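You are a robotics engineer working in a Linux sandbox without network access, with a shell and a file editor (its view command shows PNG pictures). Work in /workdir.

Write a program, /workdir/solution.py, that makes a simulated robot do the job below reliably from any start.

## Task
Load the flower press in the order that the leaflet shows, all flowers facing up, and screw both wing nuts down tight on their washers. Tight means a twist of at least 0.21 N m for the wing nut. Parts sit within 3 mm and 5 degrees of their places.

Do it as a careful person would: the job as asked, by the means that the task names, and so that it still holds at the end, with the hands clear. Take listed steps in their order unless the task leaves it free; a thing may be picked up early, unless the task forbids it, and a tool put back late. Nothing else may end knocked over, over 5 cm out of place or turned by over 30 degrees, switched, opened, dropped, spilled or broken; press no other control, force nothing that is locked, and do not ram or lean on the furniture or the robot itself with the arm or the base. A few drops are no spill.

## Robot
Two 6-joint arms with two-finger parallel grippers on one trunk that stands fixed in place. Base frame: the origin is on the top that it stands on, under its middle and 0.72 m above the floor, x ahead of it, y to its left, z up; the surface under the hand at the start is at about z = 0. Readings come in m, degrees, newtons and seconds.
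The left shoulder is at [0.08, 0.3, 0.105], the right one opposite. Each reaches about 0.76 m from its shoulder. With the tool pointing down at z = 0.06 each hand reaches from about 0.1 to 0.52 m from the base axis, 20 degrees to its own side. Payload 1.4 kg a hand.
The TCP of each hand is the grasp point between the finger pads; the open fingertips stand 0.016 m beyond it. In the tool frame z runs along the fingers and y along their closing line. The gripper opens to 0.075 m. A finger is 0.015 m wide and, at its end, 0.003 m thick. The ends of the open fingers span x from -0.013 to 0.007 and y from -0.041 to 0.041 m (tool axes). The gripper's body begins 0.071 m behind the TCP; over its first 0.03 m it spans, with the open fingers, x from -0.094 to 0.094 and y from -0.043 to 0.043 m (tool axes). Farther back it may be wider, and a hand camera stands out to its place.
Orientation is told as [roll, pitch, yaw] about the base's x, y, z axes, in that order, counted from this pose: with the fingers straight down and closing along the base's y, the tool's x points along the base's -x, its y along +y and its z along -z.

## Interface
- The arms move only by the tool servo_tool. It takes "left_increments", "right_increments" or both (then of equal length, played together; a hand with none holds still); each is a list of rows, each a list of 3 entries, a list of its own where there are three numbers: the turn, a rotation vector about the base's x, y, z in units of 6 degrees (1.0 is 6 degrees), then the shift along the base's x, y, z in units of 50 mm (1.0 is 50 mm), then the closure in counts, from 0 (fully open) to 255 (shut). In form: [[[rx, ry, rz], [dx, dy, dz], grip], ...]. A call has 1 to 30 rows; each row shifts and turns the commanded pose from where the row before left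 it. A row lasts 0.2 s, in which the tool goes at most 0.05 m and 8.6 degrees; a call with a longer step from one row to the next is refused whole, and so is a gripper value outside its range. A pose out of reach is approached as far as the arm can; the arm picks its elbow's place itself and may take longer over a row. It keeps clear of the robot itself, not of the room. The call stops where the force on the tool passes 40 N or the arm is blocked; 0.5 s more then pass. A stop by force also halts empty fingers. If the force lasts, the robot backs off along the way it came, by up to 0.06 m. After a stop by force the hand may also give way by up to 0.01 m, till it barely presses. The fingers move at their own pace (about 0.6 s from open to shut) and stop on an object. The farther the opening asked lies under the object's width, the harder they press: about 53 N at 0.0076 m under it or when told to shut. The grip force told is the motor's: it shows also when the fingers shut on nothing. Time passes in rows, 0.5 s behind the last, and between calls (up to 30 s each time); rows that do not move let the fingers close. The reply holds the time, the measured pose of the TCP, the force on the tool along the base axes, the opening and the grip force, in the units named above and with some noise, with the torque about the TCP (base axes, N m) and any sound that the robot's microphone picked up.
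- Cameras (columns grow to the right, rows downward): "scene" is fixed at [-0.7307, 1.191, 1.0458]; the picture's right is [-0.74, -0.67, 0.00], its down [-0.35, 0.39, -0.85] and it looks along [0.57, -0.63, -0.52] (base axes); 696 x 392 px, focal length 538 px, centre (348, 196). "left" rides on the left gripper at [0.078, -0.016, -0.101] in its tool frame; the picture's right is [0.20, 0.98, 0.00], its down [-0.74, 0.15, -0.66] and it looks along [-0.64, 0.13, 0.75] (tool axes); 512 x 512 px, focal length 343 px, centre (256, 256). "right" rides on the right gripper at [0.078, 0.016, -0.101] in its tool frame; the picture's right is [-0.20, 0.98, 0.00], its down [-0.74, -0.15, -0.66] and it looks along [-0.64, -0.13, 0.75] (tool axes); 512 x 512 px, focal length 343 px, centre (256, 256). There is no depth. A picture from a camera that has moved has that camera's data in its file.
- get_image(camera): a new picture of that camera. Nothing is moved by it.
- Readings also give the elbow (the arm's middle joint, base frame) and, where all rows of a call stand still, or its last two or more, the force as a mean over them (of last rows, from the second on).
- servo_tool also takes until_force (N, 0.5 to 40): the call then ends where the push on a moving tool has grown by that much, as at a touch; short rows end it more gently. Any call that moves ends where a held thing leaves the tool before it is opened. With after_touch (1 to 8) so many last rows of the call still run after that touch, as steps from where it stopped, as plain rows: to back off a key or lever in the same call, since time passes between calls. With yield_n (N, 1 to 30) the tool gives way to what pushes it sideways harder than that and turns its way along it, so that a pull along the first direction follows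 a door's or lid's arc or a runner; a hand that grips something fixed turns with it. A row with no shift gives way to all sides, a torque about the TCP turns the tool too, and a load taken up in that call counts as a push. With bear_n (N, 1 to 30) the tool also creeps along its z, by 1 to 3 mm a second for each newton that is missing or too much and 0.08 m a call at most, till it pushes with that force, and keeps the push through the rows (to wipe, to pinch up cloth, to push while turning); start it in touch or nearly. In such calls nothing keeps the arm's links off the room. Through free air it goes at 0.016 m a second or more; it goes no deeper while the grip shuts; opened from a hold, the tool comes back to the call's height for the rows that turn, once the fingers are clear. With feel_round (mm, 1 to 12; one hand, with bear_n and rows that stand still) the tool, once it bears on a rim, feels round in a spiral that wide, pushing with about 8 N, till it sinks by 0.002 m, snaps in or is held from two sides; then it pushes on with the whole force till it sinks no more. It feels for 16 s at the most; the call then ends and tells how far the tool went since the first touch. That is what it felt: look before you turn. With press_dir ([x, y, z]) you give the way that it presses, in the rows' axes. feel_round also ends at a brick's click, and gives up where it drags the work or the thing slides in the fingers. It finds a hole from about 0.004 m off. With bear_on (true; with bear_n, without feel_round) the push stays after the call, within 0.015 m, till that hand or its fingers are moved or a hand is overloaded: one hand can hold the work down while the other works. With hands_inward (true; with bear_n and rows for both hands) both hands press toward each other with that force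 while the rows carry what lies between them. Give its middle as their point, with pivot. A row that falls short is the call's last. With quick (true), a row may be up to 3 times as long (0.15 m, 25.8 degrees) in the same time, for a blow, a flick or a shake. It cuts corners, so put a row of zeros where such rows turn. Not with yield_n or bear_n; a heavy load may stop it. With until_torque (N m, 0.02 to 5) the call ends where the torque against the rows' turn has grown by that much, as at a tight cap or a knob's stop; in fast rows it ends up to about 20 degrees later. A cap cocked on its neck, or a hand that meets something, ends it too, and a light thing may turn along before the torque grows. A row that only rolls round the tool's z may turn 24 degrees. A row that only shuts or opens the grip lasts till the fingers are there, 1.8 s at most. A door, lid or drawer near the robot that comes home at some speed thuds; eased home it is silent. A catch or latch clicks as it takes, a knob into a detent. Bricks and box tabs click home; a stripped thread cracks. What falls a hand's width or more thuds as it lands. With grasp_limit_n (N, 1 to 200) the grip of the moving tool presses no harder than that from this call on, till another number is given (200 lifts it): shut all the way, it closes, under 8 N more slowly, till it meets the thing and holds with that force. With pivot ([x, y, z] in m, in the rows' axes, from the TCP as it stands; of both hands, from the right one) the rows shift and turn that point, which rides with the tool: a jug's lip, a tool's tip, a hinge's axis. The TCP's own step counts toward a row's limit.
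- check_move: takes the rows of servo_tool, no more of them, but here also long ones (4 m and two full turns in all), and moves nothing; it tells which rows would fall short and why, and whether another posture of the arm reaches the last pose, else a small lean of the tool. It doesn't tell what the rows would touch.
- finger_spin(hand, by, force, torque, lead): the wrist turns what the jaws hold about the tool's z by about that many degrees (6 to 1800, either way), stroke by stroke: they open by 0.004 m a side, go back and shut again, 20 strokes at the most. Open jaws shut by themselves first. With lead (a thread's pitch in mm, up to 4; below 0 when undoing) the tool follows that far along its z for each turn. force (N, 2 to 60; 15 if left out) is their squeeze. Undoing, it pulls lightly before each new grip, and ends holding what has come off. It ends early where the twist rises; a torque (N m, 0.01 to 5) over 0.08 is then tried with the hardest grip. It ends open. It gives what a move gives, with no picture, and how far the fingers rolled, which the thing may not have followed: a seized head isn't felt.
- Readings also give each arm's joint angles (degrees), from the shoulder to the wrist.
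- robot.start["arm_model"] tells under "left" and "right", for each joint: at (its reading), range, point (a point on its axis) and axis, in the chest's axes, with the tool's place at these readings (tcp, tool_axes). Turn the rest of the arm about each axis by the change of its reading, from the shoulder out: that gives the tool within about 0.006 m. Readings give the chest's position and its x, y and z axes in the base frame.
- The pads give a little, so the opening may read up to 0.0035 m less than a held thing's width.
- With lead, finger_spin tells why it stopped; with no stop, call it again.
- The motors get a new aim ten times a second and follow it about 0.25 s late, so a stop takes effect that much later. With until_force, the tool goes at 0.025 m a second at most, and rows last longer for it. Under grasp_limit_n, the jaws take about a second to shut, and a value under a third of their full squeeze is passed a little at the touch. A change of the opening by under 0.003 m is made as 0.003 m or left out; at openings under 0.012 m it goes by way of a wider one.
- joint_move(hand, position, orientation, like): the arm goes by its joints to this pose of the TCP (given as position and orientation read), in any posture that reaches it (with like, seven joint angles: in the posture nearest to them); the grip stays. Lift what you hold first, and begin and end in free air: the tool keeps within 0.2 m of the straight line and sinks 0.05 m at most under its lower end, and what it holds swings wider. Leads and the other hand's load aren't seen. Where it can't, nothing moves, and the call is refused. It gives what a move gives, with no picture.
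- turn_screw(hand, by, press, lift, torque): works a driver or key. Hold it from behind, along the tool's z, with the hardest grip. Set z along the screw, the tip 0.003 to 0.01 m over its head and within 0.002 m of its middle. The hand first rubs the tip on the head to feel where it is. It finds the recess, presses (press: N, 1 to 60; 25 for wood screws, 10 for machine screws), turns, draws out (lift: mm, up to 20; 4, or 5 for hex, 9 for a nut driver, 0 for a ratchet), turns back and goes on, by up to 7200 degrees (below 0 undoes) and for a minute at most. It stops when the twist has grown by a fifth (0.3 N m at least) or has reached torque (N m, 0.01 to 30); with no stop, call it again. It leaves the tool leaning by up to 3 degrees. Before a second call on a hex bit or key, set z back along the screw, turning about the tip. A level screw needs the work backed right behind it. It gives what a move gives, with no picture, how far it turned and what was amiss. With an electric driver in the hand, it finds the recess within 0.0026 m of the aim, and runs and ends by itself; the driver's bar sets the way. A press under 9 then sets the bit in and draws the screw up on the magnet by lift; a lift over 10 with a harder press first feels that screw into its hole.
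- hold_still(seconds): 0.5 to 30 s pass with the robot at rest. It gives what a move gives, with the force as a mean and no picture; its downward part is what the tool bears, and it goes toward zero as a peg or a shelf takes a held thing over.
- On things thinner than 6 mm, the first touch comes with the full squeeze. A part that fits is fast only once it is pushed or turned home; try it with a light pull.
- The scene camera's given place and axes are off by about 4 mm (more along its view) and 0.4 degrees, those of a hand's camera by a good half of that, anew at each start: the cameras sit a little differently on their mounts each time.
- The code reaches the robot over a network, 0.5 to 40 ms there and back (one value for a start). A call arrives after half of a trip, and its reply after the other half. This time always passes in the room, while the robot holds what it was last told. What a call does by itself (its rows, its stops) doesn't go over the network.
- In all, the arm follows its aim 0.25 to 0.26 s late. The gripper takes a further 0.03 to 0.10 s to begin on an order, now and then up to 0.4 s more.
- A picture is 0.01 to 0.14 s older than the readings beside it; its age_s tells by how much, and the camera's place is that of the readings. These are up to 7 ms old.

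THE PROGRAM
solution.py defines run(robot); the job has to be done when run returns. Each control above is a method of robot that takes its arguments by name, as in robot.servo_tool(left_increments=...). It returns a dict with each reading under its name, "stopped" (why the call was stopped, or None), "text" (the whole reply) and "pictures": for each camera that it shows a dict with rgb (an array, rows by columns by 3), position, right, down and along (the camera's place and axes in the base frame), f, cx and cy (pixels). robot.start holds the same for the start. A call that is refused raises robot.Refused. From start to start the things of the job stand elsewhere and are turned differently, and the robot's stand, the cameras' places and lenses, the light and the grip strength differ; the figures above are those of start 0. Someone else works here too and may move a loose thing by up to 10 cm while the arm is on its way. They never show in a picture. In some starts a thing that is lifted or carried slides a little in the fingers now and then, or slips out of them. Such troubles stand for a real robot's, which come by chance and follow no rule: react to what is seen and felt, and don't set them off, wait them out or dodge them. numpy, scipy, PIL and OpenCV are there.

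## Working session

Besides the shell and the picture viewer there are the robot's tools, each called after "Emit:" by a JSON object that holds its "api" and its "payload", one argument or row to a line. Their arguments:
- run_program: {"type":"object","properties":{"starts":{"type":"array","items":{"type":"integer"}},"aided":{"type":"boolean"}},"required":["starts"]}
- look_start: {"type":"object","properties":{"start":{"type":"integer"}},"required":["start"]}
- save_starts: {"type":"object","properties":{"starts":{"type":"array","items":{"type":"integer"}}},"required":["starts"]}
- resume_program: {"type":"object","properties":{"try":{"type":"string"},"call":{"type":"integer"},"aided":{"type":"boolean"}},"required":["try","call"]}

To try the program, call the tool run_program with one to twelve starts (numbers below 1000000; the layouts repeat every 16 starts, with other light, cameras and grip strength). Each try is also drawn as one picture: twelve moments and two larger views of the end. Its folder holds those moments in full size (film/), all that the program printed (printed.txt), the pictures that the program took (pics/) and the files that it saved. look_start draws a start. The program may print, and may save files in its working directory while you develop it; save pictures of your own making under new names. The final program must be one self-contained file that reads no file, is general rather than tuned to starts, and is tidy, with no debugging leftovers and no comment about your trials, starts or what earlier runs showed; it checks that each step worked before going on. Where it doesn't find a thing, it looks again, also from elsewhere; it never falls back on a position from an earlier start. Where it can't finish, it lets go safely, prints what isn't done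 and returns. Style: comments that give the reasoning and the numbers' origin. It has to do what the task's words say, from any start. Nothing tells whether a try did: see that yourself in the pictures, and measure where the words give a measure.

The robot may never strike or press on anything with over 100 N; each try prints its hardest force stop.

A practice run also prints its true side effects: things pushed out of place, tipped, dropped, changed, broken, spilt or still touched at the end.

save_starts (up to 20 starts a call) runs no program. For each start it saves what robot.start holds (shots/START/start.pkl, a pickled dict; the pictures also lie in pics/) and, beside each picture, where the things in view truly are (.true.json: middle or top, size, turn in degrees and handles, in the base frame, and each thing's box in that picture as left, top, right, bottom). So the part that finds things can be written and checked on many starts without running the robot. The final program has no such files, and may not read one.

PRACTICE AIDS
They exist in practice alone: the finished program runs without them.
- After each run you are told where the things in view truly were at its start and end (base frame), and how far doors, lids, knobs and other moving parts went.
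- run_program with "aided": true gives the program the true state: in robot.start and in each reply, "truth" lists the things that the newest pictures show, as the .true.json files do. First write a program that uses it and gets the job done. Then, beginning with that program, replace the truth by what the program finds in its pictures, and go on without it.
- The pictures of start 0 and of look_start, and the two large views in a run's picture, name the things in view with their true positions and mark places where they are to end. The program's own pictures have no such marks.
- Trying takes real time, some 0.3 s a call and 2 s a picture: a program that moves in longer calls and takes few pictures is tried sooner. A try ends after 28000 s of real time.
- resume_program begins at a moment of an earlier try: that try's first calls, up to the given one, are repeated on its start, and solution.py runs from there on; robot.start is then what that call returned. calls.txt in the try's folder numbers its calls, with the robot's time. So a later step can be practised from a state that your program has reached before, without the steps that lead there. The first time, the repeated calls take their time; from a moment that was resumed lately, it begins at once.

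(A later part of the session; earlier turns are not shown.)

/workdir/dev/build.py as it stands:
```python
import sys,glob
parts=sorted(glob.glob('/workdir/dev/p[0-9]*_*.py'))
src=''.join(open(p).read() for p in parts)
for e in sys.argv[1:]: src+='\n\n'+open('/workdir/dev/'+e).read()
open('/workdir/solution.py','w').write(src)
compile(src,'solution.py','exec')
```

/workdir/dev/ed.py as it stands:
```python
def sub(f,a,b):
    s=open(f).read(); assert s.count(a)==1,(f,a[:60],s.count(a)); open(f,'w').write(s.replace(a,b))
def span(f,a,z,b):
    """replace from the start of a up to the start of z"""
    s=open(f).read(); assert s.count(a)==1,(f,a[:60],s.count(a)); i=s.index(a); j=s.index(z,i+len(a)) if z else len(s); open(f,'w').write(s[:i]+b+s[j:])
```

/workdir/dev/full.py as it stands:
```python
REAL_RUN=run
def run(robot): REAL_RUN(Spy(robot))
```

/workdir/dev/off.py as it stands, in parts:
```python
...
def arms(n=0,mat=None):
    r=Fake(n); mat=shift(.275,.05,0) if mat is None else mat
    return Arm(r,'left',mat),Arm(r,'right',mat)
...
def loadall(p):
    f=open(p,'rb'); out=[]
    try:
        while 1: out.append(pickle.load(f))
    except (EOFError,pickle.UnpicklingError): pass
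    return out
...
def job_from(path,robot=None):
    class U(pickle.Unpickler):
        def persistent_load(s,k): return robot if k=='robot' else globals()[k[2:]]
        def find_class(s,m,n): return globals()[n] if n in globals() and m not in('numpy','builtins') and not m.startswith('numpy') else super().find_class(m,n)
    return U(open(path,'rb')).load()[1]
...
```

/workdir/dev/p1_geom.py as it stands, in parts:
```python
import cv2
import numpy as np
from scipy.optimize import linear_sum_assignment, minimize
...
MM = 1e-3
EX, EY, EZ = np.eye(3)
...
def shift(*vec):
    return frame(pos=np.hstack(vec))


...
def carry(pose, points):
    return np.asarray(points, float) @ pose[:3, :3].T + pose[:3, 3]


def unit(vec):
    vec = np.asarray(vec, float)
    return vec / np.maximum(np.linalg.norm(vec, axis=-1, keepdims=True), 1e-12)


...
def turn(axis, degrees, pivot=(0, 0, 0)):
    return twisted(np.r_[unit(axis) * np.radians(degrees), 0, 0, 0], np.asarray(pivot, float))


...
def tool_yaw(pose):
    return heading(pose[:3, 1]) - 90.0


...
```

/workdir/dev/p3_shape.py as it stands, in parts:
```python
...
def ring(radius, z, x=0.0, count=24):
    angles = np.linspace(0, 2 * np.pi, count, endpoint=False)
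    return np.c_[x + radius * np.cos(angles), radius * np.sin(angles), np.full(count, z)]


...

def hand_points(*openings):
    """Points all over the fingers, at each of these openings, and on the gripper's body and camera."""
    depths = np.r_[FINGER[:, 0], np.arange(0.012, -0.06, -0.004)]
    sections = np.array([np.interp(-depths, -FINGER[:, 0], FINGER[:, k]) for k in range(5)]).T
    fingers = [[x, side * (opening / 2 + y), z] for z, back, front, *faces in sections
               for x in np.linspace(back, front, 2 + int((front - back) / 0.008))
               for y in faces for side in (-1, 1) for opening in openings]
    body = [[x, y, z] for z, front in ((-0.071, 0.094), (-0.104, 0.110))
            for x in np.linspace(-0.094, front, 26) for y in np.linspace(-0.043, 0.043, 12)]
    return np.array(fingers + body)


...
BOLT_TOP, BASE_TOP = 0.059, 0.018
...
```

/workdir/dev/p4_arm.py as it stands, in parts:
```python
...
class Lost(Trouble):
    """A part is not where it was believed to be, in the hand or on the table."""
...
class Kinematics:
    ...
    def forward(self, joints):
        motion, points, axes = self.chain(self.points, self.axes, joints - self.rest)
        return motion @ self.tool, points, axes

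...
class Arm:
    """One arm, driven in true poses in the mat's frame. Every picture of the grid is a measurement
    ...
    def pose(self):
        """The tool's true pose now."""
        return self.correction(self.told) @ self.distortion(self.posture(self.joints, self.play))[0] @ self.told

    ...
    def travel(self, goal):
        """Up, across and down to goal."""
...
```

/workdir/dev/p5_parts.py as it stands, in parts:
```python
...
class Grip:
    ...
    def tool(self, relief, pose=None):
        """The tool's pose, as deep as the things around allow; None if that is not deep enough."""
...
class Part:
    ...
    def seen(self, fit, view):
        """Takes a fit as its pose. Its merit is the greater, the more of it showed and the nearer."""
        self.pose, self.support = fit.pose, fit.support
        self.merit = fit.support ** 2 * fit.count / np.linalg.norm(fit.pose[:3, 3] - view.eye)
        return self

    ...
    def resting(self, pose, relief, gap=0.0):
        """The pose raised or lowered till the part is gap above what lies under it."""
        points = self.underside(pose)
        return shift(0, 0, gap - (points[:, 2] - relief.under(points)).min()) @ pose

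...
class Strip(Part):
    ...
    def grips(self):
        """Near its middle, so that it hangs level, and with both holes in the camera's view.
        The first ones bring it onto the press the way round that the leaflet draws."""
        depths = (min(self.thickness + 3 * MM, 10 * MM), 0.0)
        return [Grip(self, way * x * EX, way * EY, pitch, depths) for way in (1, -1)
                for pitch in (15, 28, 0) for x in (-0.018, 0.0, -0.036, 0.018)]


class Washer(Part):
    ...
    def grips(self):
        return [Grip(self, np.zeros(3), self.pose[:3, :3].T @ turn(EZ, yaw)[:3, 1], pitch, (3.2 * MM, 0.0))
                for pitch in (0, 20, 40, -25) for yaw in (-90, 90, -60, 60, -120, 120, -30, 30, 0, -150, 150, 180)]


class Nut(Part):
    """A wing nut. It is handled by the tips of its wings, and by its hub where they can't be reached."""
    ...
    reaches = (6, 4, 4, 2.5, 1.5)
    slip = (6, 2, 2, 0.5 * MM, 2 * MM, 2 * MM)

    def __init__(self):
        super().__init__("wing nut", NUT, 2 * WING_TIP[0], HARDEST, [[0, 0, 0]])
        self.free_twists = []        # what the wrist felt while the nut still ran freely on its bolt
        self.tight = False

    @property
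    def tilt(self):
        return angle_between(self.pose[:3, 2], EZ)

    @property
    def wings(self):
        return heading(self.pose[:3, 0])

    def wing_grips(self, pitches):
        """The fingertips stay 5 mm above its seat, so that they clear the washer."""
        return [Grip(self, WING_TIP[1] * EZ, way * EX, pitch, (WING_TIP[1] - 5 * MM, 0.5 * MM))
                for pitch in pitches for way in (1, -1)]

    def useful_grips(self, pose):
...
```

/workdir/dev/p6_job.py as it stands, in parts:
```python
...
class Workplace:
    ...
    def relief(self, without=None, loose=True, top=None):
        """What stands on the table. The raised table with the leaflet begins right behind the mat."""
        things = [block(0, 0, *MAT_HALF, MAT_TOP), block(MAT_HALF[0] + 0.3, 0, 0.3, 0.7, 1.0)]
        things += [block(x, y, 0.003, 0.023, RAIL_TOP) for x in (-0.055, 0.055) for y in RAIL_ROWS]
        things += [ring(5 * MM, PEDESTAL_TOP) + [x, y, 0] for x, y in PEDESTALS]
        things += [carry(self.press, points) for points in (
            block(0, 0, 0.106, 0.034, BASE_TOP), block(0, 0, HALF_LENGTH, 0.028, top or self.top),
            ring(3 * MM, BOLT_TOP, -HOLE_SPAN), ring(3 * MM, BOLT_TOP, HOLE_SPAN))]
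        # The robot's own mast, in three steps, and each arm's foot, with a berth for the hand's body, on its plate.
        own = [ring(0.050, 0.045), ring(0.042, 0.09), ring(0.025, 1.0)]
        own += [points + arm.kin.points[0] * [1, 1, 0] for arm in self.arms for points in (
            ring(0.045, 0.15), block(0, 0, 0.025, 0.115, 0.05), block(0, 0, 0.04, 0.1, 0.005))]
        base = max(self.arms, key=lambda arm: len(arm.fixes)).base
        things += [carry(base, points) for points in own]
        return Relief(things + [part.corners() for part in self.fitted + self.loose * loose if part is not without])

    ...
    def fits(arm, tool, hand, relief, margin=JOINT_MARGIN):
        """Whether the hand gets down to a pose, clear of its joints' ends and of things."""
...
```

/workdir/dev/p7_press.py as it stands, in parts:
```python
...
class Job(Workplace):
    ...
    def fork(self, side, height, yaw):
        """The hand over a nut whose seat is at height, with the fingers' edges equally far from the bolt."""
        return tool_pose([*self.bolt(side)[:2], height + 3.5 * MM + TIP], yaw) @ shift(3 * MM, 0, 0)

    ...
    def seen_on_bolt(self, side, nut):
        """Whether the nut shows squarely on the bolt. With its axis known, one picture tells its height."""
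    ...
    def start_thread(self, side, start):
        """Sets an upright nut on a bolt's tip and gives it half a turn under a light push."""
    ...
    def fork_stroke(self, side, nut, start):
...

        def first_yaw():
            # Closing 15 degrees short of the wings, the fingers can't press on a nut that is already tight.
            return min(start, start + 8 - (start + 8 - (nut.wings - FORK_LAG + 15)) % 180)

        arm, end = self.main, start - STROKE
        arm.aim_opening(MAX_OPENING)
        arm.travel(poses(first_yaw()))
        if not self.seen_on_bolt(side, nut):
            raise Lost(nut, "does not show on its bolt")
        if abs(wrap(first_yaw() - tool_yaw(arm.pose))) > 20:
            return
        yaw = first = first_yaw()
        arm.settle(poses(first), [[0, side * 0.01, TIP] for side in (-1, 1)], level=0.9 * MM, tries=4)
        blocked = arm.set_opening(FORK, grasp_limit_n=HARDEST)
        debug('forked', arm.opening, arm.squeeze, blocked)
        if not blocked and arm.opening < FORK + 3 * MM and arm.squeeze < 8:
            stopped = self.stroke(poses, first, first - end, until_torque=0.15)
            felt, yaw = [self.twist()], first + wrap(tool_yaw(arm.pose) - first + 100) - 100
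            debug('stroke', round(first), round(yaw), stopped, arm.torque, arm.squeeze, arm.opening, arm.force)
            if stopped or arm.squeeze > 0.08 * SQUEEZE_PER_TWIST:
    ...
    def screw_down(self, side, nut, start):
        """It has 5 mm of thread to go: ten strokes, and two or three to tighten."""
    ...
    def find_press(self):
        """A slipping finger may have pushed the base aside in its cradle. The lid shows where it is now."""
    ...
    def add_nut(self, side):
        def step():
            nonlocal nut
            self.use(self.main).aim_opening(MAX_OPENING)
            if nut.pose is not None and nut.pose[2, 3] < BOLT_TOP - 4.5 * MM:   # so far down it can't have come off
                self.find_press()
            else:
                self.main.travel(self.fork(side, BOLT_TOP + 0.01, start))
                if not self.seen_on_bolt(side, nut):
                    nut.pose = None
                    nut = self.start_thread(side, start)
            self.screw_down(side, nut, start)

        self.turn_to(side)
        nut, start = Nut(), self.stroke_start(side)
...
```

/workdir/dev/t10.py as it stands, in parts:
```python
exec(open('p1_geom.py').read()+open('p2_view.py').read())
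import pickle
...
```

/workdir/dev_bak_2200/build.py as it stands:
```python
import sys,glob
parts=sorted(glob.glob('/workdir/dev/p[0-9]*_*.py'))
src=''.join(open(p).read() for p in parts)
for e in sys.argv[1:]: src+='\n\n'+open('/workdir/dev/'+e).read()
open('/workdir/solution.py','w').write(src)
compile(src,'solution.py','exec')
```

```bash
cd /workdir/dev; cat > /tmp/e.py <<'E'
exec(open('/workdir/dev/ed.py').read())
f='p7_press.py'
span(f,'''            if nut.pose is not None and nut.pose[2, 3] < BOLT_TOP - 4.5''','''            self.screw_down(side, nut, start)

        self.turn_to''','''            self.main.travel(self.fork(side, BOLT_TOP + 0.01, start))
            if not nut.threaded and not self.seen_on_bolt(side, nut):
                nut = self.start_thread(side, start)
''')
sub(f,'''        if not self.seen_on_bolt(side, nut):
            raise Lost(nut, "does not show on its bolt")
''','''        if not self.seen_on_bolt(side, nut):
            if not nut.threaded:
                raise Lost(nut, "is not on its bolt")
            return self.find_press()
''')
f='p5_parts.py'
sub(f,'''    def wing_grips(''','''    @property
    def threaded(self):
        """Whether it has been run so far down a bolt that it can't have come off."""
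        return len(self.free_twists) > 3 and self.pose[2, 3] < BOLT_TOP - 3.5 * MM

    def wing_grips(''')
sub('p3_shape.py','def hand_points(','@lru_cache\ndef hand_points(')
sub('p1_geom.py','import cv2\n','from functools import lru_cache\n\nimport cv2\n')
E
python3 /tmp/e.py && python3 build.py dbg.py full.py; cat > /tmp/a.py <<'E'
exec(open('/workdir/dev/off.py').read())
import time
Arm.follows=lambda a,p: True
Workplace.use=lambda s,a:a
def nut_at(job,x,y,z,yaw,tilt=117):
    n=Nut(); n.pose=n.resting(shift(x,y,z)@turn(EZ,yaw)@turn(EX,tilt)@shift(0,0,-.0084),job.relief(loose=False)); return n
for run,nuts in (('124',[(-.057,.015,-92),(-.160,-.032,138)]),('130',[(-.195,-.041,-26),(-.088,.016,-117)]),('122',[(-.205,-.098,121)]),('128',[(-.187,-.027,50),(-.209,.067,-18),(-.203,.004,112),(-.178,-.063,-6)])):
    job=job_from(f'/workdir/runs/033_start{run}/ck_read.pkl')
    for a in job.arms: a.barred=[]
    for x,y,yaw in nuts:
        nut=nut_at(job,x,y,.01,yaw)
        for top in (None,.05):
            rel=job.relief(top=top); t0=time.time(); out=[]
            for a in job.arms:
                ok=[g for g in nut.grips() if job.fits(a,g.tool(rel),g.hand,rel)]
                out.append((a.hand[0],len(ok),[(int(g.exact),g.pitch,g.roll,round(tool_yaw(g.tool(rel)))) for g in ok[:3]]))
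            print(run,x,y,top,out,round(time.time()-t0))
            if x<-.1: break
E
python3 /tmp/a.py
```

```text
124 -0.057 0.015 None [('l', 174, [(1, 0, 0, -2), (0, 0, 0, -92), (0, 0, 0, 88)]), ('r', 10, [(0, 35, 0, 88), (0, 35, 0, 77), (0, 35, 0, 66)])] 10
124 -0.057 0.015 0.05 [('l', 73, [(0, 0, -12, -92), (0, 0, -12, -103), (0, 0, -12, -81)]), ('r', 2, [(0, 40, 0, 66), (0, 24, 20, -261)])] 4
124 -0.16 -0.032 None [('l', 7, [(0, -25, 0, -53), (0, -25, 0, -64), (0, -24, -12, -20)]), ('r', 9, [(0, 35, 0, -222), (0, 35, 0, -233), (0, -12, -12, -11)])] 1
130 -0.195 -0.041 None [('l', 41, [(0, -5, 0, -57), (0, -10, 0, -57), (0, -15, 0, -57)]), ('r', 34, [(0, 0, 12, -37), (0, -25, 0, -4), (0, -25, 0, 5)])] 2
130 -0.088 0.016 None [('l', 296, [(1, 0, 0, -27), (0, 0, 0, -117), (0, 0, 0, 63)]), ('r', 187, [(1, 0, 0, -207), (1, 0, 0, -27), (0, 0, 0, 63)])] 12
130 -0.088 0.016 0.05 [('l', 258, [(1, 0, 0, -27), (0, 0, 0, -117), (0, 0, 0, 63)]), ('r', 162, [(1, 0, 0, -207), (1, 0, 0, -27), (0, 0, 0, 63)])] 10
122 -0.205 -0.098 None [('l', 20, [(1, -15, 0, 31), (1, -20, 0, 31), (0, 0, 12, -81)]), ('r', 27, [(1, -15, 0, 31), (1, -20, 0, 31), (1, -25, 0, 31)])] 1
128 -0.187 -0.027 None [('l', 65, [(1, -10, 0, -40), (1, -15, 0, -40), (1, -20, 0, -40)]), ('r', 45, [(0, -5, 0, 72), (0, -5, 0, 81), (1, -10, 0, -40)])] 3
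128 -0.209 0.067 None [('l', 263, [(0, 0, 0, -18), (0, 0, 0, -29), (0, 0, 0, -7)]), ('r', 247, [(0, 0, 0, -18), (0, 0, 0, -198), (0, 0, 0, -29)])] 17
128 -0.203 0.004 None [('l', 82, [(0, -5, 0, -37), (0, 5, 0, -68), (0, -10, 0, -46)]), ('r', 60, [(0, -5, 0, -248), (0, -5, 0, -259), (0, -10, 0, -248)])] 4
128 -0.178 -0.063 None [('l', 73, [(1, 0, 0, -96), (1, -5, 0, -96), (1, 5, 0, -96)]), ('r', 81, [(1, 0, 0, 84), (1, -5, 0, 84), (1, 5, 0, 84)])] 5
```

```bash
cd /workdir; grep -l "robot's body)" runs/*/replies.txt; grep -h "robot's body)\|on the robot" runs/*/replies.txt | sed -E 's/.*(stopped in row [0-9]+ \([a-z]+ hand\)).*limit at ([0-9]+).*\((.*on the robot.s body)\).*_joint angles: (\[[^]]*\]).*/\1 \2 \3 \4/' | cut -c1-200; cat > /tmp/a.py <<'E'
exec(open('/workdir/dev/off.py').read())
L,R=arms(0); D=[]
for f in sorted(glob.glob('/workdir/runs/03[23]*/moves.pkl')):
    for m in loadall(f):
        a=L if m['hand']=='left' else R
        T,P,A=a.kin.forward(m['joints']); c=carry(T,[.088,-.016*a.side,-.107])
        u=unit(P[2]-P[1]); t=np.clip((c-P[1])@u,0,.264); d=np.linalg.norm(c-P[1]-t*u)
        D.append((d,f.split('/')[3],m['n'],np.degrees(m['joints']).round(),bool(m['stopped']),m['by']))
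D.sort(key=lambda d:d[0]); seen=set()
for d in D[:400]:
    if (d[1],d[2]//30) not in seen and len(seen)<12: print(round(d[0],3),*d[1:]); seen.add((d[1],d[2]//30))
E
python3 /tmp/a.py
```

```text
runs/033_start122/replies.txt
stopped in row 4 (left hand) 49 hand on the robot's body [69.5, -32.2, 0.0, 153.0, 19.1, 103.2, 22.1]
stopped in row 4 (left hand) 49 hand on the robot's body [71.0, -32.0, 0.0, 152.5, 20.1, 106.3, 22.8]
stopped in row 4 (left hand) 48 hand on the robot's body [70.7, -31.9, 0.0, 152.7, 19.6, 105.4, 22.7]
0.047 032_start120 758 [ 21. -32. 131.  74.  86. -11.] False steer/move
0.047 032_start120 928 [ 21. -32. 132.  73.  86. -11.] False steer/move
0.047 032_start112 1272 [ 54. -35. 132.  74.  90.  -1.] False steer/move
0.047 032_start117 572 [ 60. -36. 132.  72.  90.  -1.] False set_opening/open_hand
0.048 032_start118 546 [ 54. -34. 132.  72.  87.  -5.] False steer/move
0.049 032_start112 615 [ 54. -34. 132.  72.  88.  -5.] False steer/move
0.049 032_start118 1135 [ 52. -34. 132.  72.  86.  -8.] False steer/move
0.049 032_start112 1109 [ 54. -35. 132.  72.  88.  -5.] False steer/move
0.049 032_start120 709 [-82. -39. 134.  78.  91.   6.] False steer/move
0.049 032_start112 722 [ 50. -34. 131.  72.  87.  -8.] False steer/move
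0.049 032_start120 1108 [-82. -39. 134.  78.  91.   6.] False steer/move
0.049 032_start118 1209 [ 52. -33. 131.  72.  86.  -8.] False steer/move
```

```bash
cd /workdir/dev; python3 - <<'E'
exec(open('/workdir/dev/ed.py').read())
sub('p6_job.py',"own = [ring(0.050, 0.045), ring(0.042, 0.09), ring(0.025, 1.0)]","own = [ring(0.052, 0.047), ring(0.045, 0.093), ring(0.030, 1.0)]")
E
python3 build.py dbg.py full.py
```

```text
(no output)
```

Emit:
{"api": "run_program", "payload": {
  "starts": [140,138,146,137,151,144,145,150]
}}

```text
start 140: the program ran to its end; ended at 484 s after 440 calls; force stops 0; side effects: none; picture: runs/036_start140/film.png
truly, at the start (base frame, m): corrugated card pad middle [0.275, 0.395, 0.017], turned 0.0 degrees; flower blotter middle [0.275, 0.023, 0.016], turned 0.0 degrees; corrugated card pad middle [0.275, 0.477, 0.017], turned 0.0 degrees; flower blotter middle [0.275, -0.059, 0.016], turned 0.0 degrees; corrugated card pad middle [0.275, 0.559, 0.017], turned 0.0 degrees; flower blotter middle [0.275, 0.105, 0.016], turned 0.0 degrees; corrugated card pad middle [0.275, 0.641, 0.017], turned 0.0 degrees; flower press lid middle [0.275, -0.14, 0.02], turned 0.0 degrees; wing nut middle [0.218, 0.265, 0.011], turned -92.0 degrees; flower press base middle [0.275, 0.25, 0.033], turned -90.0 degrees; project board middle [0.275, 0.25, 0.008], turned -90.0 degrees; leaflet middle [0.521, 0.223, 0.273], turned -84.0 degrees; badge shell middle [0.725, -0.355, 0.143], turned 90.0 degrees; badge shell middle [0.725, -0.43, 0.143], turned 90.0 degrees; ink pad middle [0.75, 0.15, 0.148], turned -90.0 degrees
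truly, at the end (base frame, m): corrugated card pad middle [0.276, 0.249, 0.02], turned -90.0 degrees; flower blotter middle [0.276, 0.249, 0.023], turned -90.0 degrees; corrugated card pad middle [0.275, 0.249, 0.026], turned -90.0 degrees; flower blotter middle [0.276, 0.249, 0.029], turned -90.0 degrees; corrugated card pad middle [0.276, 0.249, 0.032], turned -90.0 degrees; flower blotter middle [0.276, 0.249, 0.034], turned -90.0 degrees; corrugated card pad middle [0.276, 0.249, 0.037], turned -90.0 degrees; flower press lid middle [0.275, 0.249, 0.044], turned -90.0 degrees; washer middle [0.276, 0.332, 0.05], turned -90.0 degrees; wing nut middle [0.225, 0.297, 0.012], turned 51.0 degrees; wing nut middle [0.222, 0.26, 0.011], turned -96.0 degrees; flower press base middle [0.275, 0.25, 0.033], turned -90.0 degrees; project board middle [0.275, 0.25, 0.008], turned -90.0 degrees; leaflet middle [0.521, 0.223, 0.273], turned -84.0 degrees
Trying again: the wing nut has slipped out of the left hand.
Trying again: the wing nut lies where neither hand gets at it.
Trying again: the wing nut lies where neither hand gets at it.
Trying again: the wing nut lies where neither hand gets at it.
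Trying again: the wing nut lies where neither hand gets at it.
Trying again: the wing nut lies where neither hand gets at it.
Not finished: screwing a wing nut on has failed 6 times.
Still to be fitted: 2 x wing nut

start 138: the program ran to its end; ended at 1541 s after 1035 calls; force stops 0; side effects: none; picture: runs/036_start138/film.png
truly, at the start (base frame, m): corrugated card pad middle [0.275, 0.195, 0.017], turned 0.0 degrees; flower blotter middle [0.275, -0.177, 0.016], turned 0.0 degrees; corrugated card pad middle [0.275, 0.277, 0.017], turned 0.0 degrees; flower blotter middle [0.275, -0.259, 0.016], turned 0.0 degrees; corrugated card pad middle [0.275, 0.359, 0.017], turned 0.0 degrees; flower blotter middle [0.275, -0.095, 0.016], turned 0.0 degrees; corrugated card pad middle [0.275, 0.441, 0.017], turned 0.0 degrees; flower press lid middle [0.275, -0.34, 0.02], turned 0.0 degrees; washer middle [0.19, -0.025, 0.017], turned -90.0 degrees; wing nut middle [0.07, -0.048, 0.005], turned 121.0 degrees; wing nut middle [0.143, -0.013, 0.006], turned -48.0 degrees; flower press base middle [0.275, 0.05, 0.033], turned -90.0 degrees; project board middle [0.275, 0.05, 0.008], turned -90.0 degrees; leaflet middle [0.534, -0.014, 0.273], turned -94.0 degrees; filled resin mould middle [0.7, 0.33, 0.146], turned 90.0 degrees; yellow t-shirt middle [0.14, 0.64, 0.032], its own corners (two of the hem, then the upper outer ends) [[0.144, 0.561, 0.001], [0.141, 0.633, 0.001], [0.244, 0.679, 0.001], [0.065, 0.579, 0.001]], the middle of its top edge [0.165, 0.734, 0.002], 21% lying open
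truly, at the end (base frame, m): corrugated card pad middle [0.274, 0.05, 0.02], turned -91.0 degrees; flower blotter middle [0.275, 0.049, 0.023], turned -91.0 degrees; corrugated card pad middle [0.275, 0.049, 0.026], turned -91.0 degrees; flower blotter middle [0.275, 0.049, 0.029], turned -90.0 degrees; corrugated card pad middle [0.274, 0.049, 0.032], turned -90.0 degrees; flower blotter middle [0.274, 0.049, 0.035], turned -90.0 degrees; corrugated card pad middle [0.275, 0.049, 0.038], turned -91.0 degrees; flower press lid middle [0.275, 0.049, 0.045], turned -91.0 degrees; washer middle [0.276, 0.133, 0.05], turned -94.0 degrees; wing nut middle [0.276, 0.133, 0.06], turned 128.0 degrees; wing nut middle [0.275, -0.033, 0.06], turned -164.0 degrees; yellow t-shirt middle [0.14, 0.64, 0.032], its own corners (two of the hem, then the upper outer ends) [[0.144, 0.561, 0.001], [0.141, 0.633, 0.001], [0.244, 0.679, 0.001], [0.065, 0.579, 0.001]], the middle of its top edge [0.165, 0.734, 0.002], 21% lying open; flower press base middle [0.275, 0.05, 0.033], turned -90.0 degrees; project board middle [0.275, 0.05, 0.008], turned -90.0 degrees
Trying again: the pink has slipped out of the left hand.
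Trying again: no pink is to be found.
The press is loaded as the leaflet shows, and both wing nuts are tight.

start 146: the program ran to its end; ended at 1406 s after 1015 calls; force stops 0; side effects: none; picture: runs/036_start146/film.png
truly, at the start (base frame, m): corrugated card pad middle [0.275, 0.195, 0.017], turned 0.0 degrees; flower blotter middle [0.275, -0.177, 0.016], turned 0.0 degrees; corrugated card pad middle [0.275, 0.277, 0.017], turned 0.0 degrees; flower blotter middle [0.275, -0.259, 0.016], turned 0.0 degrees; corrugated card pad middle [0.275, 0.359, 0.017], turned 0.0 degrees; flower blotter middle [0.275, -0.095, 0.016], turned 0.0 degrees; corrugated card pad middle [0.275, 0.441, 0.017], turned 0.0 degrees; flower press lid middle [0.275, -0.34, 0.02], turned 0.0 degrees; wing nut middle [0.08, 0.009, 0.005], turned -26.0 degrees; flower press base middle [0.275, 0.05, 0.033], turned -90.0 degrees; project board middle [0.275, 0.05, 0.008], turned -90.0 degrees; leaflet middle [0.527, 0.05, 0.273], turned -83.0 degrees; yellow t-shirt middle [0.14, 0.64, 0.032], its own corners (two of the hem, then the upper outer ends) [[0.144, 0.561, 0.001], [0.141, 0.633, 0.001], [0.244, 0.679, 0.001], [0.065, 0.579, 0.001]], the middle of its top edge [0.165, 0.734, 0.002], 21% lying open; gift tag rack middle [0.715, -0.26, 0.147], turned 90.0 degrees; round gift tag middle [0.715, -0.26, 0.154], turned 90.0 degrees; round gift tag middle [0.715, -0.332, 0.154], turned 90.0 degrees
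truly, at the end (base frame, m): corrugated card pad middle [0.276, 0.05, 0.02], turned -91.0 degrees; flower blotter middle [0.276, 0.05, 0.023], turned -91.0 degrees; corrugated card pad middle [0.276, 0.05, 0.026], turned -91.0 degrees; flower blotter middle [0.275, 0.05, 0.029], turned -90.0 degrees; corrugated card pad middle [0.275, 0.05, 0.032], turned -90.0 degrees; flower blotter middle [0.275, 0.05, 0.035], turned -90.0 degrees; corrugated card pad middle [0.275, 0.05, 0.038], turned -90.0 degrees; flower press lid middle [0.276, 0.05, 0.045], turned -91.0 degrees; washer middle [0.275, 0.132, 0.05], turned -87.0 degrees; wing nut middle [0.276, 0.133, 0.06], turned 130.0 degrees; yellow t-shirt middle [0.14, 0.64, 0.032], its own corners (two of the hem, then the upper outer ends) [[0.144, 0.561, 0.001], [0.141, 0.633, 0.001], [0.244, 0.679, 0.001], [0.065, 0.579, 0.001]], the middle of its top edge [0.165, 0.734, 0.002], 21% lying open; leaflet middle [0.037, -0.403, -0.187], turned -90.0 degrees; flower press base middle [0.275, 0.05, 0.033], turned -90.0 degrees; project board middle [0.275, 0.05, 0.008], turned -90.0 degrees
Trying again: the wing nut lies with no room for the fingers.
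Trying again: the wing nut lies with no room for the fingers.
Trying again: the wing nut does not show where it was believed to be.
Trying again: the wing nut does not show where it was believed to be.
Trying again: the left arm was stopped: stopped in row 4 (left hand): the arm was blocked; the commanded pose is now the measured one.
The press is loaded as the leaflet shows, and both wing nuts are tight.

start 137: the program ran to its end; ended at 1446 s after 1037 calls; force stops 0; side effects: none; picture: runs/036_start137/film.png
truly, at the start (base frame, m): corrugated card pad middle [0.275, 0.195, 0.017], turned 0.0 degrees; flower blotter middle [0.275, -0.177, 0.016], turned 0.0 degrees; corrugated card pad middle [0.275, 0.277, 0.017], turned 0.0 degrees; flower blotter middle [0.275, -0.259, 0.016], turned 0.0 degrees; corrugated card pad middle [0.275, 0.359, 0.017], turned 0.0 degrees; flower blotter middle [0.275, -0.095, 0.016], turned 0.0 degrees; corrugated card pad middle [0.275, 0.441, 0.017], turned 0.0 degrees; flower press lid middle [0.275, -0.34, 0.02], turned 0.0 degrees; wing nut middle [0.123, 0.17, 0.005], turned -117.0 degrees; wing nut middle [0.116, -0.067, 0.005], turned -61.0 degrees; flower press base middle [0.275, 0.05, 0.033], turned -90.0 degrees; project board middle [0.275, 0.05, 0.008], turned -90.0 degrees; leaflet middle [0.526, -0.034, 0.273], turned -94.0 degrees; filled resin mould middle [0.7, 0.33, 0.146], turned 90.0 degrees; yellow t-shirt middle [0.14, 0.64, 0.032], its own corners (two of the hem, then the upper outer ends) [[0.144, 0.561, 0.001], [0.141, 0.633, 0.001], [0.244, 0.679, 0.001], [0.065, 0.579, 0.001]], the middle of its top edge [0.165, 0.734, 0.002], 21% lying open; dish of teal paint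 middle [0.71, 0.44, 0.148], turned 90.0 degrees
truly, at the end (base frame, m): corrugated card pad middle [0.276, 0.049, 0.02], turned -90.0 degrees; flower blotter middle [0.276, 0.05, 0.023], turned -90.0 degrees; corrugated card pad middle [0.275, 0.05, 0.026], turned -90.0 degrees; flower blotter middle [0.274, 0.05, 0.029], turned -90.0 degrees; corrugated card pad middle [0.275, 0.049, 0.032], turned -90.0 degrees; flower blotter middle [0.275, 0.05, 0.035], turned -90.0 degrees; corrugated card pad middle [0.276, 0.05, 0.038], turned -90.0 degrees; flower press lid middle [0.275, 0.05, 0.045], turned -90.0 degrees; washer middle [0.275, 0.133, 0.05], turned -90.0 degrees; wing nut middle [0.275, -0.033, 0.06], turned -172.0 degrees; wing nut middle [0.275, 0.133, 0.06], turned 102.0 degrees; yellow t-shirt middle [0.14, 0.64, 0.032], its own corners (two of the hem, then the upper outer ends) [[0.144, 0.561, 0.001], [0.141, 0.633, 0.001], [0.244, 0.679, 0.001], [0.065, 0.579, 0.001]], the middle of its top edge [0.165, 0.734, 0.002], 21% lying open; leaflet middle [0.037, -0.403, -0.187], turned -90.0 degrees
Trying again: the wing nut does not show where it was believed to be.
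Trying again: the wing nut does not show where it was believed to be.
Trying again: the wing nut does not show where it was believed to be.
Trying again: the wing nut does not show where it was believed to be.
Trying again: the wing nut does not show where it was believed to be.
The press is loaded as the leaflet shows, and both wing nuts are tight.

start 151: the program ran to its end; ended at 1334 s after 951 calls; force stops 0; side effects: none; picture: runs/036_start151/film.png
truly, at the start (base frame, m): corrugated card pad middle [0.275, 0.195, 0.017], turned 0.0 degrees; flower blotter middle [0.275, -0.177, 0.016], turned 0.0 degrees; corrugated card pad middle [0.275, 0.277, 0.017], turned 0.0 degrees; flower blotter middle [0.275, -0.259, 0.016], turned 0.0 degrees; corrugated card pad middle [0.275, 0.359, 0.017], turned 0.0 degrees; flower blotter middle [0.275, -0.095, 0.016], turned 0.0 degrees; corrugated card pad middle [0.275, 0.441, 0.017], turned 0.0 degrees; flower press lid middle [0.275, -0.34, 0.02], turned 0.0 degrees; wing nut middle [0.216, 0.135, 0.011], turned -102.0 degrees; wing nut middle [0.121, -0.071, 0.005], turned 115.0 degrees; flower press base middle [0.275, 0.05, 0.033], turned -90.0 degrees; project board middle [0.275, 0.05, 0.008], turned -90.0 degrees; leaflet middle [0.509, 0.02, 0.273], turned -94.0 degrees; yellow t-shirt middle [0.14, 0.64, 0.032], its own corners (two of the hem, then the upper outer ends) [[0.144, 0.561, 0.001], [0.141, 0.633, 0.001], [0.244, 0.679, 0.001], [0.065, 0.579, 0.001]], the middle of its top edge [0.165, 0.734, 0.002], 21% lying open; gift tag rack middle [0.715, -0.26, 0.147], turned 90.0 degrees; round gift tag middle [0.715, -0.332, 0.154], turned 90.0 degrees
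truly, at the end (base frame, m): corrugated card pad middle [0.275, 0.049, 0.02], turned -90.0 degrees; corrugated card pad middle [0.274, 0.049, 0.026], turned -90.0 degrees; corrugated card pad middle [0.275, 0.05, 0.032], turned -90.0 degrees; flower blotter middle [0.275, 0.049, 0.035], turned -90.0 degrees; corrugated card pad middle [0.275, 0.049, 0.038], turned -90.0 degrees; flower press lid middle [0.275, 0.05, 0.045], turned -90.0 degrees; washer middle [0.275, 0.133, 0.051], turned -34.0 degrees; wing nut middle [0.275, 0.132, 0.06], turned 115.0 degrees; yellow t-shirt middle [0.14, 0.64, 0.032], its own corners (two of the hem, then the upper outer ends) [[0.144, 0.561, 0.001], [0.141, 0.633, 0.001], [0.244, 0.679, 0.001], [0.065, 0.579, 0.001]], the middle of its top edge [0.165, 0.734, 0.002], 21% lying open
Trying again: the wing nut is not on its bolt.
Trying again: the wing nut is not on its bolt.
Trying again: the wing nut is not on its bolt.
Trying again: the wing nut is not on its bolt.
Trying again: the wing nut is not on its bolt.
Trying again: the wing nut is not on its bolt.
Not finished: tightening a wing nut again has failed 6 times.
Still to be fitted:

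start 144: the program ran to its end; ended at 1233 s after 852 calls; force stops 0; side effects: none; picture: runs/036_start144/film.png
truly, at the start (base frame, m): corrugated card pad middle [0.275, 0.195, 0.017], turned 0.0 degrees; flower blotter middle [0.275, -0.177, 0.016], turned 0.0 degrees; corrugated card pad middle [0.275, 0.277, 0.017], turned 0.0 degrees; flower blotter middle [0.275, -0.259, 0.016], turned 0.0 degrees; corrugated card pad middle [0.275, 0.359, 0.017], turned 0.0 degrees; flower blotter middle [0.275, -0.095, 0.016], turned 0.0 degrees; corrugated card pad middle [0.275, 0.441, 0.017], turned 0.0 degrees; flower press lid middle [0.275, -0.34, 0.02], turned 0.0 degrees; wing nut middle [0.088, 0.023, 0.005], turned 50.0 degrees; wing nut middle [0.066, 0.117, 0.005], turned -18.0 degrees; flower press base middle [0.275, 0.05, 0.033], turned -90.0 degrees; project board middle [0.275, 0.05, 0.008], turned -90.0 degrees; leaflet middle [0.502, -0.057, 0.273], turned -91.0 degrees; filled resin mould middle [0.7, 0.33, 0.146], turned 90.0 degrees; yellow t-shirt middle [0.14, 0.64, 0.032], its own corners (two of the hem, then the upper outer ends) [[0.144, 0.561, 0.001], [0.141, 0.633, 0.001], [0.244, 0.679, 0.001], [0.065, 0.579, 0.001]], the middle of its top edge [0.165, 0.734, 0.002], 21% lying open; dish of teal paint middle [0.71, 0.44, 0.148], turned 90.0 degrees
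truly, at the end (base frame, m): corrugated card pad middle [0.275, 0.049, 0.02], turned -90.0 degrees; flower blotter middle [0.275, 0.051, 0.023], turned -90.0 degrees; corrugated card pad middle [0.275, 0.051, 0.026], turned -90.0 degrees; flower blotter middle [0.275, 0.049, 0.029], turned -90.0 degrees; corrugated card pad middle [0.275, 0.051, 0.032], turned -90.0 degrees; flower blotter middle [0.275, 0.049, 0.035], turned -90.0 degrees; corrugated card pad middle [0.276, 0.051, 0.038], turned -90.0 degrees; flower press lid middle [0.276, 0.05, 0.045], turned -90.0 degrees; washer middle [0.275, 0.132, 0.05], turned -93.0 degrees; washer middle [0.275, -0.034, 0.05], turned -91.0 degrees; wing nut middle [0.275, -0.033, 0.06], turned -177.0 degrees; wing nut middle [0.276, 0.133, 0.06], turned 127.0 degrees; yellow t-shirt middle [0.14, 0.64, 0.032], its own corners (two of the hem, then the upper outer ends) [[0.144, 0.561, 0.001], [0.141, 0.633, 0.001], [0.244, 0.679, 0.001], [0.065, 0.579, 0.001]], the middle of its top edge [0.165, 0.734, 0.002], 21% lying open; leaflet middle [0.037, -0.403, -0.187], turned -90.0 degrees; flower press base middle [0.275, 0.05, 0.033], turned -90.0 degrees; project board middle [0.275, 0.05, 0.008], turned -90.0 degrees
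The press is loaded as the leaflet shows, and both wing nuts are tight.

start 145: the program ran to its end; ended at 1239 s after 846 calls; force stops 0; side effects: none; picture: runs/036_start145/film.png
truly, at the start (base frame, m): corrugated card pad middle [0.275, 0.195, 0.017], turned 0.0 degrees; flower blotter middle [0.275, -0.177, 0.016], turned 0.0 degrees; corrugated card pad middle [0.275, 0.277, 0.017], turned 0.0 degrees; flower blotter middle [0.275, -0.259, 0.016], turned 0.0 degrees; corrugated card pad middle [0.275, 0.359, 0.017], turned 0.0 degrees; flower blotter middle [0.275, -0.095, 0.016], turned 0.0 degrees; corrugated card pad middle [0.275, 0.441, 0.017], turned 0.0 degrees; flower press lid middle [0.275, -0.34, 0.02], turned 0.0 degrees; flower press base middle [0.275, 0.05, 0.033], turned -90.0 degrees; project board middle [0.275, 0.05, 0.008], turned -90.0 degrees; leaflet middle [0.502, 0.042, 0.273], turned -88.0 degrees; yellow t-shirt middle [0.14, 0.64, 0.032], its own corners (two of the hem, then the upper outer ends) [[0.144, 0.561, 0.001], [0.141, 0.633, 0.001], [0.244, 0.679, 0.001], [0.065, 0.579, 0.001]], the middle of its top edge [0.165, 0.734, 0.002], 21% lying open; gift tag rack middle [0.715, -0.26, 0.147], turned 90.0 degrees; round gift tag middle [0.715, -0.332, 0.154], turned 90.0 degrees; round gift tag middle [0.715, -0.26, 0.154], turned 90.0 degrees; round gift tag middle [0.715, -0.188, 0.154], turned 90.0 degrees
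truly, at the end (base frame, m): corrugated card pad middle [0.276, 0.049, 0.02], turned -91.0 degrees; flower blotter middle [0.274, 0.049, 0.023], turned -90.0 degrees; corrugated card pad middle [0.276, 0.049, 0.026], turned -90.0 degrees; flower blotter middle [0.275, 0.049, 0.029], turned -90.0 degrees; corrugated card pad middle [0.274, 0.049, 0.032], turned -90.0 degrees; flower blotter middle [0.274, 0.049, 0.035], turned -90.0 degrees; corrugated card pad middle [0.275, 0.049, 0.038], turned -91.0 degrees; flower press lid middle [0.275, 0.049, 0.045], turned -90.0 degrees; washer middle [0.276, 0.133, 0.05], turned -93.0 degrees; wing nut middle [0.275, -0.033, 0.06], turned -167.0 degrees; wing nut middle [0.276, 0.133, 0.06], turned 123.0 degrees; yellow t-shirt middle [0.14, 0.64, 0.032], its own corners (two of the hem, then the upper outer ends) [[0.144, 0.561, 0.001], [0.141, 0.633, 0.001], [0.244, 0.679, 0.001], [0.065, 0.579, 0.001]], the middle of its top edge [0.165, 0.734, 0.002], 21% lying open
The press is loaded as the leaflet shows, and both wing nuts are tight.

start 150: the program ran to its end; ended at 1348 s after 961 calls; force stops 0; side effects: none; picture: runs/036_start150/film.png
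truly, at the start (base frame, m): corrugated card pad middle [0.275, 0.195, 0.017], turned 0.0 degrees; flower blotter middle [0.275, -0.177, 0.016], turned 0.0 degrees; corrugated card pad middle [0.275, 0.277, 0.017], turned 0.0 degrees; flower blotter middle [0.275, -0.259, 0.016], turned 0.0 degrees; corrugated card pad middle [0.275, 0.359, 0.017], turned 0.0 degrees; flower blotter middle [0.275, -0.095, 0.016], turned 0.0 degrees; corrugated card pad middle [0.275, 0.441, 0.017], turned 0.0 degrees; flower press lid middle [0.275, -0.34, 0.02], turned 0.0 degrees; wing nut middle [0.097, -0.013, 0.005], turned -6.0 degrees; flower press base middle [0.275, 0.05, 0.033], turned -90.0 degrees; project board middle [0.275, 0.05, 0.008], turned -90.0 degrees; leaflet middle [0.516, 0.024, 0.273], turned -94.0 degrees; yellow t-shirt middle [0.14, 0.64, 0.032], its own corners (two of the hem, then the upper outer ends) [[0.144, 0.561, 0.001], [0.141, 0.633, 0.001], [0.244, 0.679, 0.001], [0.065, 0.579, 0.001]], the middle of its top edge [0.165, 0.734, 0.002], 21% lying open; gift tag rack middle [0.715, -0.26, 0.147], turned 90.0 degrees; round gift tag middle [0.715, -0.332, 0.154], turned 90.0 degrees; round gift tag middle [0.715, -0.26, 0.154], turned 90.0 degrees
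truly, at the end (base frame, m): corrugated card pad middle [0.275, 0.049, 0.02], turned -90.0 degrees; flower blotter middle [0.275, 0.049, 0.023], turned -90.0 degrees; corrugated card pad middle [0.275, 0.049, 0.026], turned -90.0 degrees; corrugated card pad middle [0.274, 0.05, 0.032], turned -90.0 degrees; flower blotter middle [0.274, 0.049, 0.035], turned -90.0 degrees; corrugated card pad middle [0.275, 0.049, 0.038], turned -90.0 degrees; flower press lid middle [0.275, 0.049, 0.045], turned -90.0 degrees; washer middle [0.276, 0.133, 0.051], turned -83.0 degrees; wing nut middle [0.275, -0.033, 0.06], turned 176.0 degrees; wing nut middle [0.275, 0.133, 0.06], turned 136.0 degrees; yellow t-shirt middle [0.14, 0.64, 0.032], its own corners (two of the hem, then the upper outer ends) [[0.144, 0.561, 0.001], [0.141, 0.633, 0.001], [0.244, 0.679, 0.001], [0.065, 0.579, 0.001]], the middle of its top edge [0.165, 0.734, 0.002], 21% lying open; leaflet middle [0.037, -0.403, -0.187], turned -90.0 degrees; flower press base middle [0.275, 0.05, 0.033], turned -90.0 degrees; project board middle [0.275, 0.05, 0.008], turned -90.0 degrees
Trying again: the wing nut has slipped out of the right hand.
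Trying again: the wing nut has slipped out of the right hand.
The press is loaded as the leaflet shows, and both wing nuts are tight.
```

```bash
cd /workdir; tail -42 runs/036_start151/debug.txt | cut -c1-170
```

```text
[167 #848] on bolt 53.5 95 0.31 expected (np.float64(53.3), -79) 0.63
[167 #853] forked 0.0154 0.1 None
[167 #855] stroke 79 -111 None [ 0.07 -0.05  0.1 ] 1.2 0.0154 [ 4.6 -3.7 -0.2]
[168 #860] on bolt 53.0 94 0.33 expected (np.float64(52.9), -80) 0.63
[168 #865] forked 0.0154 0.7 None
[168 #867] stroke 78 -111 None [0.1  0.01 0.08] 0.7 0.0154 [ 4.7 -4.2  3.4]
[169 #872] on bolt 52.3 94 0.28 expected (np.float64(52.5), -80) 0.54
[169 #874] forked 0.0151 0.1 None
[169 #876] stroke 78 -110 None [-0.04 -0.07  0.04] 1.1 0.0151 [ 3.7 -4.1  1.3]
[170 #881] on bolt 53.0 92 0.3 expected (np.float64(51.9), -79) 0.55
[170 #883] forked 0.0154 0.1 None
[170 #885] stroke 76 -110 None [ 0.02 -0.09  0.06] 0.5 0.0154 [-0.2  0.7  0. ]
[171 #890] on bolt 52.9 92 0.3 expected (np.float64(52.0), -79) 0.52
[171 #894] forked 0.0148 0.1 None
[171 #896] stroke 76 -68 stopped in row 22 (left hand): the torque grew by the amount asked; the commanded pose is now the measured one [-0.05  0.02  0.  ] 2.7 0.0154 [-4
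[171 #896]   twist -68 -0.08 2.7 0.0154 [0.94 2.01 1.04]
[171 #898]   twist -72 0.06 4.9 0.016 [-0.4   1.24  0.3 ]
[171 #900]   twist -76 0.2 6.1 0.016 [ 0.21  1.96 -0.01]
[171 #902]   twist -80 0.22 6.8 0.0162 [0.62 1.34 0.09]
[171 #904]   twist -84 0.23 7.4 0.0162 [ 0.64  1.69 -0.03]
[171 #906]   twist -88 0.26 8.6 0.0165 [0.51 1.86 0.3 ]
[171 #908]   twist -92 0.32 9.6 0.0168 [0.12 1.9  0.5 ]
[171 #910]   twist -96 0.34 10.7 0.0168 [0.5  1.65 0.16]
[171 #912]   twist -100 0.36 13.7 0.0165 [ 0.88  1.31 -0.31]
[171 #913] DONE screwing a wing nut on 1292.9
[172 #917] on bolt 51.1 107 0.21 expected (np.float64(52.0), -69) 0.47
[173 #920] find press [-0.    0.   -0.36 -5.86  0.59  0.  ] 0.48
[174 #923] on bolt 58.5 109 0.28 expected (np.float64(52.0), -69) 0.64
[174 #925] forked 0.0146 0.0 None
[174 #927] stroke -87 -110 None [ 0.01 -0.04  0.06] 0.6 0.0146 [ 3.  -4.1  0.7]
[175 #932] on bolt 53.0 120 0.22 expected (np.float64(58.5), 101) 0.31
[175 #932] RECOVER the wing nut is not on its bolt
[176 #935] on bolt 53.0 120 0.22 expected (np.float64(58.5), 101) 0.31
[176 #935] RECOVER the wing nut is not on its bolt
[177 #938] on bolt 53.1 120 0.23 expected (np.float64(58.5), 101) 0.3
[177 #938] RECOVER the wing nut is not on its bolt
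[178 #941] on bolt 53.1 120 0.24 expected (np.float64(58.5), 101) 0.32
[178 #941] RECOVER the wing nut is not on its bolt
[179 #944] on bolt 53.1 113 0.24 expected (np.float64(58.5), 101) 0.34
[179 #944] RECOVER the wing nut is not on its bolt
[180 #947] on bolt 52.7 112 0.25 expected (np.float64(58.5), 101) 0.34
[180 #947] RECOVER the wing nut is not on its bolt
```

```bash
cd /workdir; grep -n "wing nut\|study\|studied\|move to\|upright\|RECOVER\|checkpoint\|closed" runs/036_start140/debug.txt | grep -v "pad\|closed 0.05" | cut -c1-190 | head -40
```

```text
52:[14 #50] note wing nut [ 91.44 -94.21 -53.63 -50.37  15.26  14.66] 0.6 159 0 False
53:[15 #53] note wing nut [  51.71  128.15   78.2  -160.55  -31.64    8.52] 0.62 251 0 False
54:[15 #53] note wing nut [ 93.52 -98.34 -49.78 -51.23  13.35  17.99] 0.64 174 1 False
55:[17 #59] study 2 [(114, 0.68), (114, 0.69), (120, 0.65)] [-49.47  14.73  14.45] -92
56:[17 #59] studied 114 0 -0.2393184244153211
57:[17 #60] grip left wing nut False 0 -12 -92 [-56.34  14.07  24.98] 26
58:[17 #60] checkpoint read 60
147:[65 #259] checkpoint lid 259
153:[70 #277] closed 0.0169 52.6 [-1.5  2.6  0.9]
166:[77 #301] closed 0.0169 53.1 [ 3.9 -3.   1.1]
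174:[81 #314] checkpoint washers 314
177:[84 #324] study 2 [(118, 0.59), (117, 0.59), (117, 0.59)] [-160.68  -31.71    8.81] 137
178:[84 #324] studied 117 0 0.08310690497847009
179:[84 #329] grip left wing nut False -24 -12 -12 [-152.9   -31.55   19.97] 19
180:[84 #330] move to [  53.73 -124.94  -76.13    0.    140.     15.89]
181:[85 #334] hover wing nut [  51.49  127.91   77.23 -160.84  -31.65    8.92] 0.6 [-0.57  0.42 -0.45 -0.16  0.06  0.03] [ 0.29  0.23 -0.06  1.08  1.48 -0.01] [0.5 0.9 3.5]
182:[86 #337] down wing nut [  50.71  127.78   77.78 -160.93  -31.94    9.  ] 0.5 [ 0.22 -0.47  0.45 -0.09 -0.3   0.08] [-0.19 -0.52 -0.2  -0.39  0.74 -0.02] [-0.8 -0.7 -0.9]
183:[86 #339] closed 0.0138 11.1 [ 0.   1.6 -0.2]
184:[86 #343] RECOVER the wing nut has slipped out of the left hand
186:[88 #349] note wing nut [ 85.57 -95.47 -57.45 -46.04   9.5   14.56] 0.66 298 1 False
187:[88 #349] note wing nut [  40.49 -107.28  -81.77  -43.31   42.57   12.57] 0.64 225 0 False
188:[88 #349] note wing nut [ 85.58 -95.48 -57.45 -46.04   9.49  14.6 ] 0.66 298 1 False
189:[88 #349] note wing nut [  40.64 -106.96  -81.21  -43.23   42.81   12.33] 0.65 232 1 False
190:[90 #355] study 2 [(101, 0.61), (119, 0.66), (101, 0.61), (119, 0.66), (99, 0.6)] [-46.01   9.03  15.99] -96
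191:[90 #355] studied 119 1 -0.6378665708752386
192:[90 #355] RECOVER the wing nut lies where neither hand gets at it
194:[92 #360] note wing nut [ 85.86 -95.97 -56.92 -46.     9.18  14.98] 0.64 222 1 False
195:[92 #360] note wing nut [  40.7  -108.05  -82.15  -43.34   42.37   12.69] 0.66 174 0 False
196:[92 #360] note wing nut [ 85.81 -95.97 -56.67 -46.02   9.27  14.9 ] 0.64 222 1 False
197:[92 #360] note wing nut [  41.   -107.14  -82.78  -43.37   42.88   11.87] 0.66 171 1 False
198:[93 #363] note wing nut [ 85.87 -95.93 -57.59 -46.06   9.19  14.89] 0.68 260 1 False
199:[93 #363] note wing nut [  40.78 -108.23  -81.18  -43.34   42.72   12.49] 0.62 157 1 False
200:[93 #363] note wing nut [ 85.87 -95.94 -57.59 -46.06   9.18  14.9 ] 0.68 259 1 False
201:[93 #363] note wing nut [  40.75 -108.23  -81.19  -43.34   42.68   12.53] 0.62 155 1 False
202:[96 #372] note wing nut [ 85.83 -93.99 -58.28 -45.22   9.45  13.84] 0.62 190 1 False
203:[96 #372] note wing nut [  40.37 -103.82  -82.4   -42.92   42.58   12.19] 0.59 124 1 False
204:[96 #372] note wing nut [ 84.83 -94.   -58.16 -45.54   9.19  14.56] 0.65 208 1 False
205:[97 #375] note wing nut [ 84.63 -93.3  -55.39 -45.7   10.19  14.54] 0.66 139 1 False
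206:[97 #375] note wing nut [ 84.65 -93.37 -55.41 -45.64  10.27  14.42] 0.66 139 1 False
207:[98 #378] note wing nut [ 84.93 -94.12 -56.64 -45.61   9.71  15.38] 0.62 254 1 False
```

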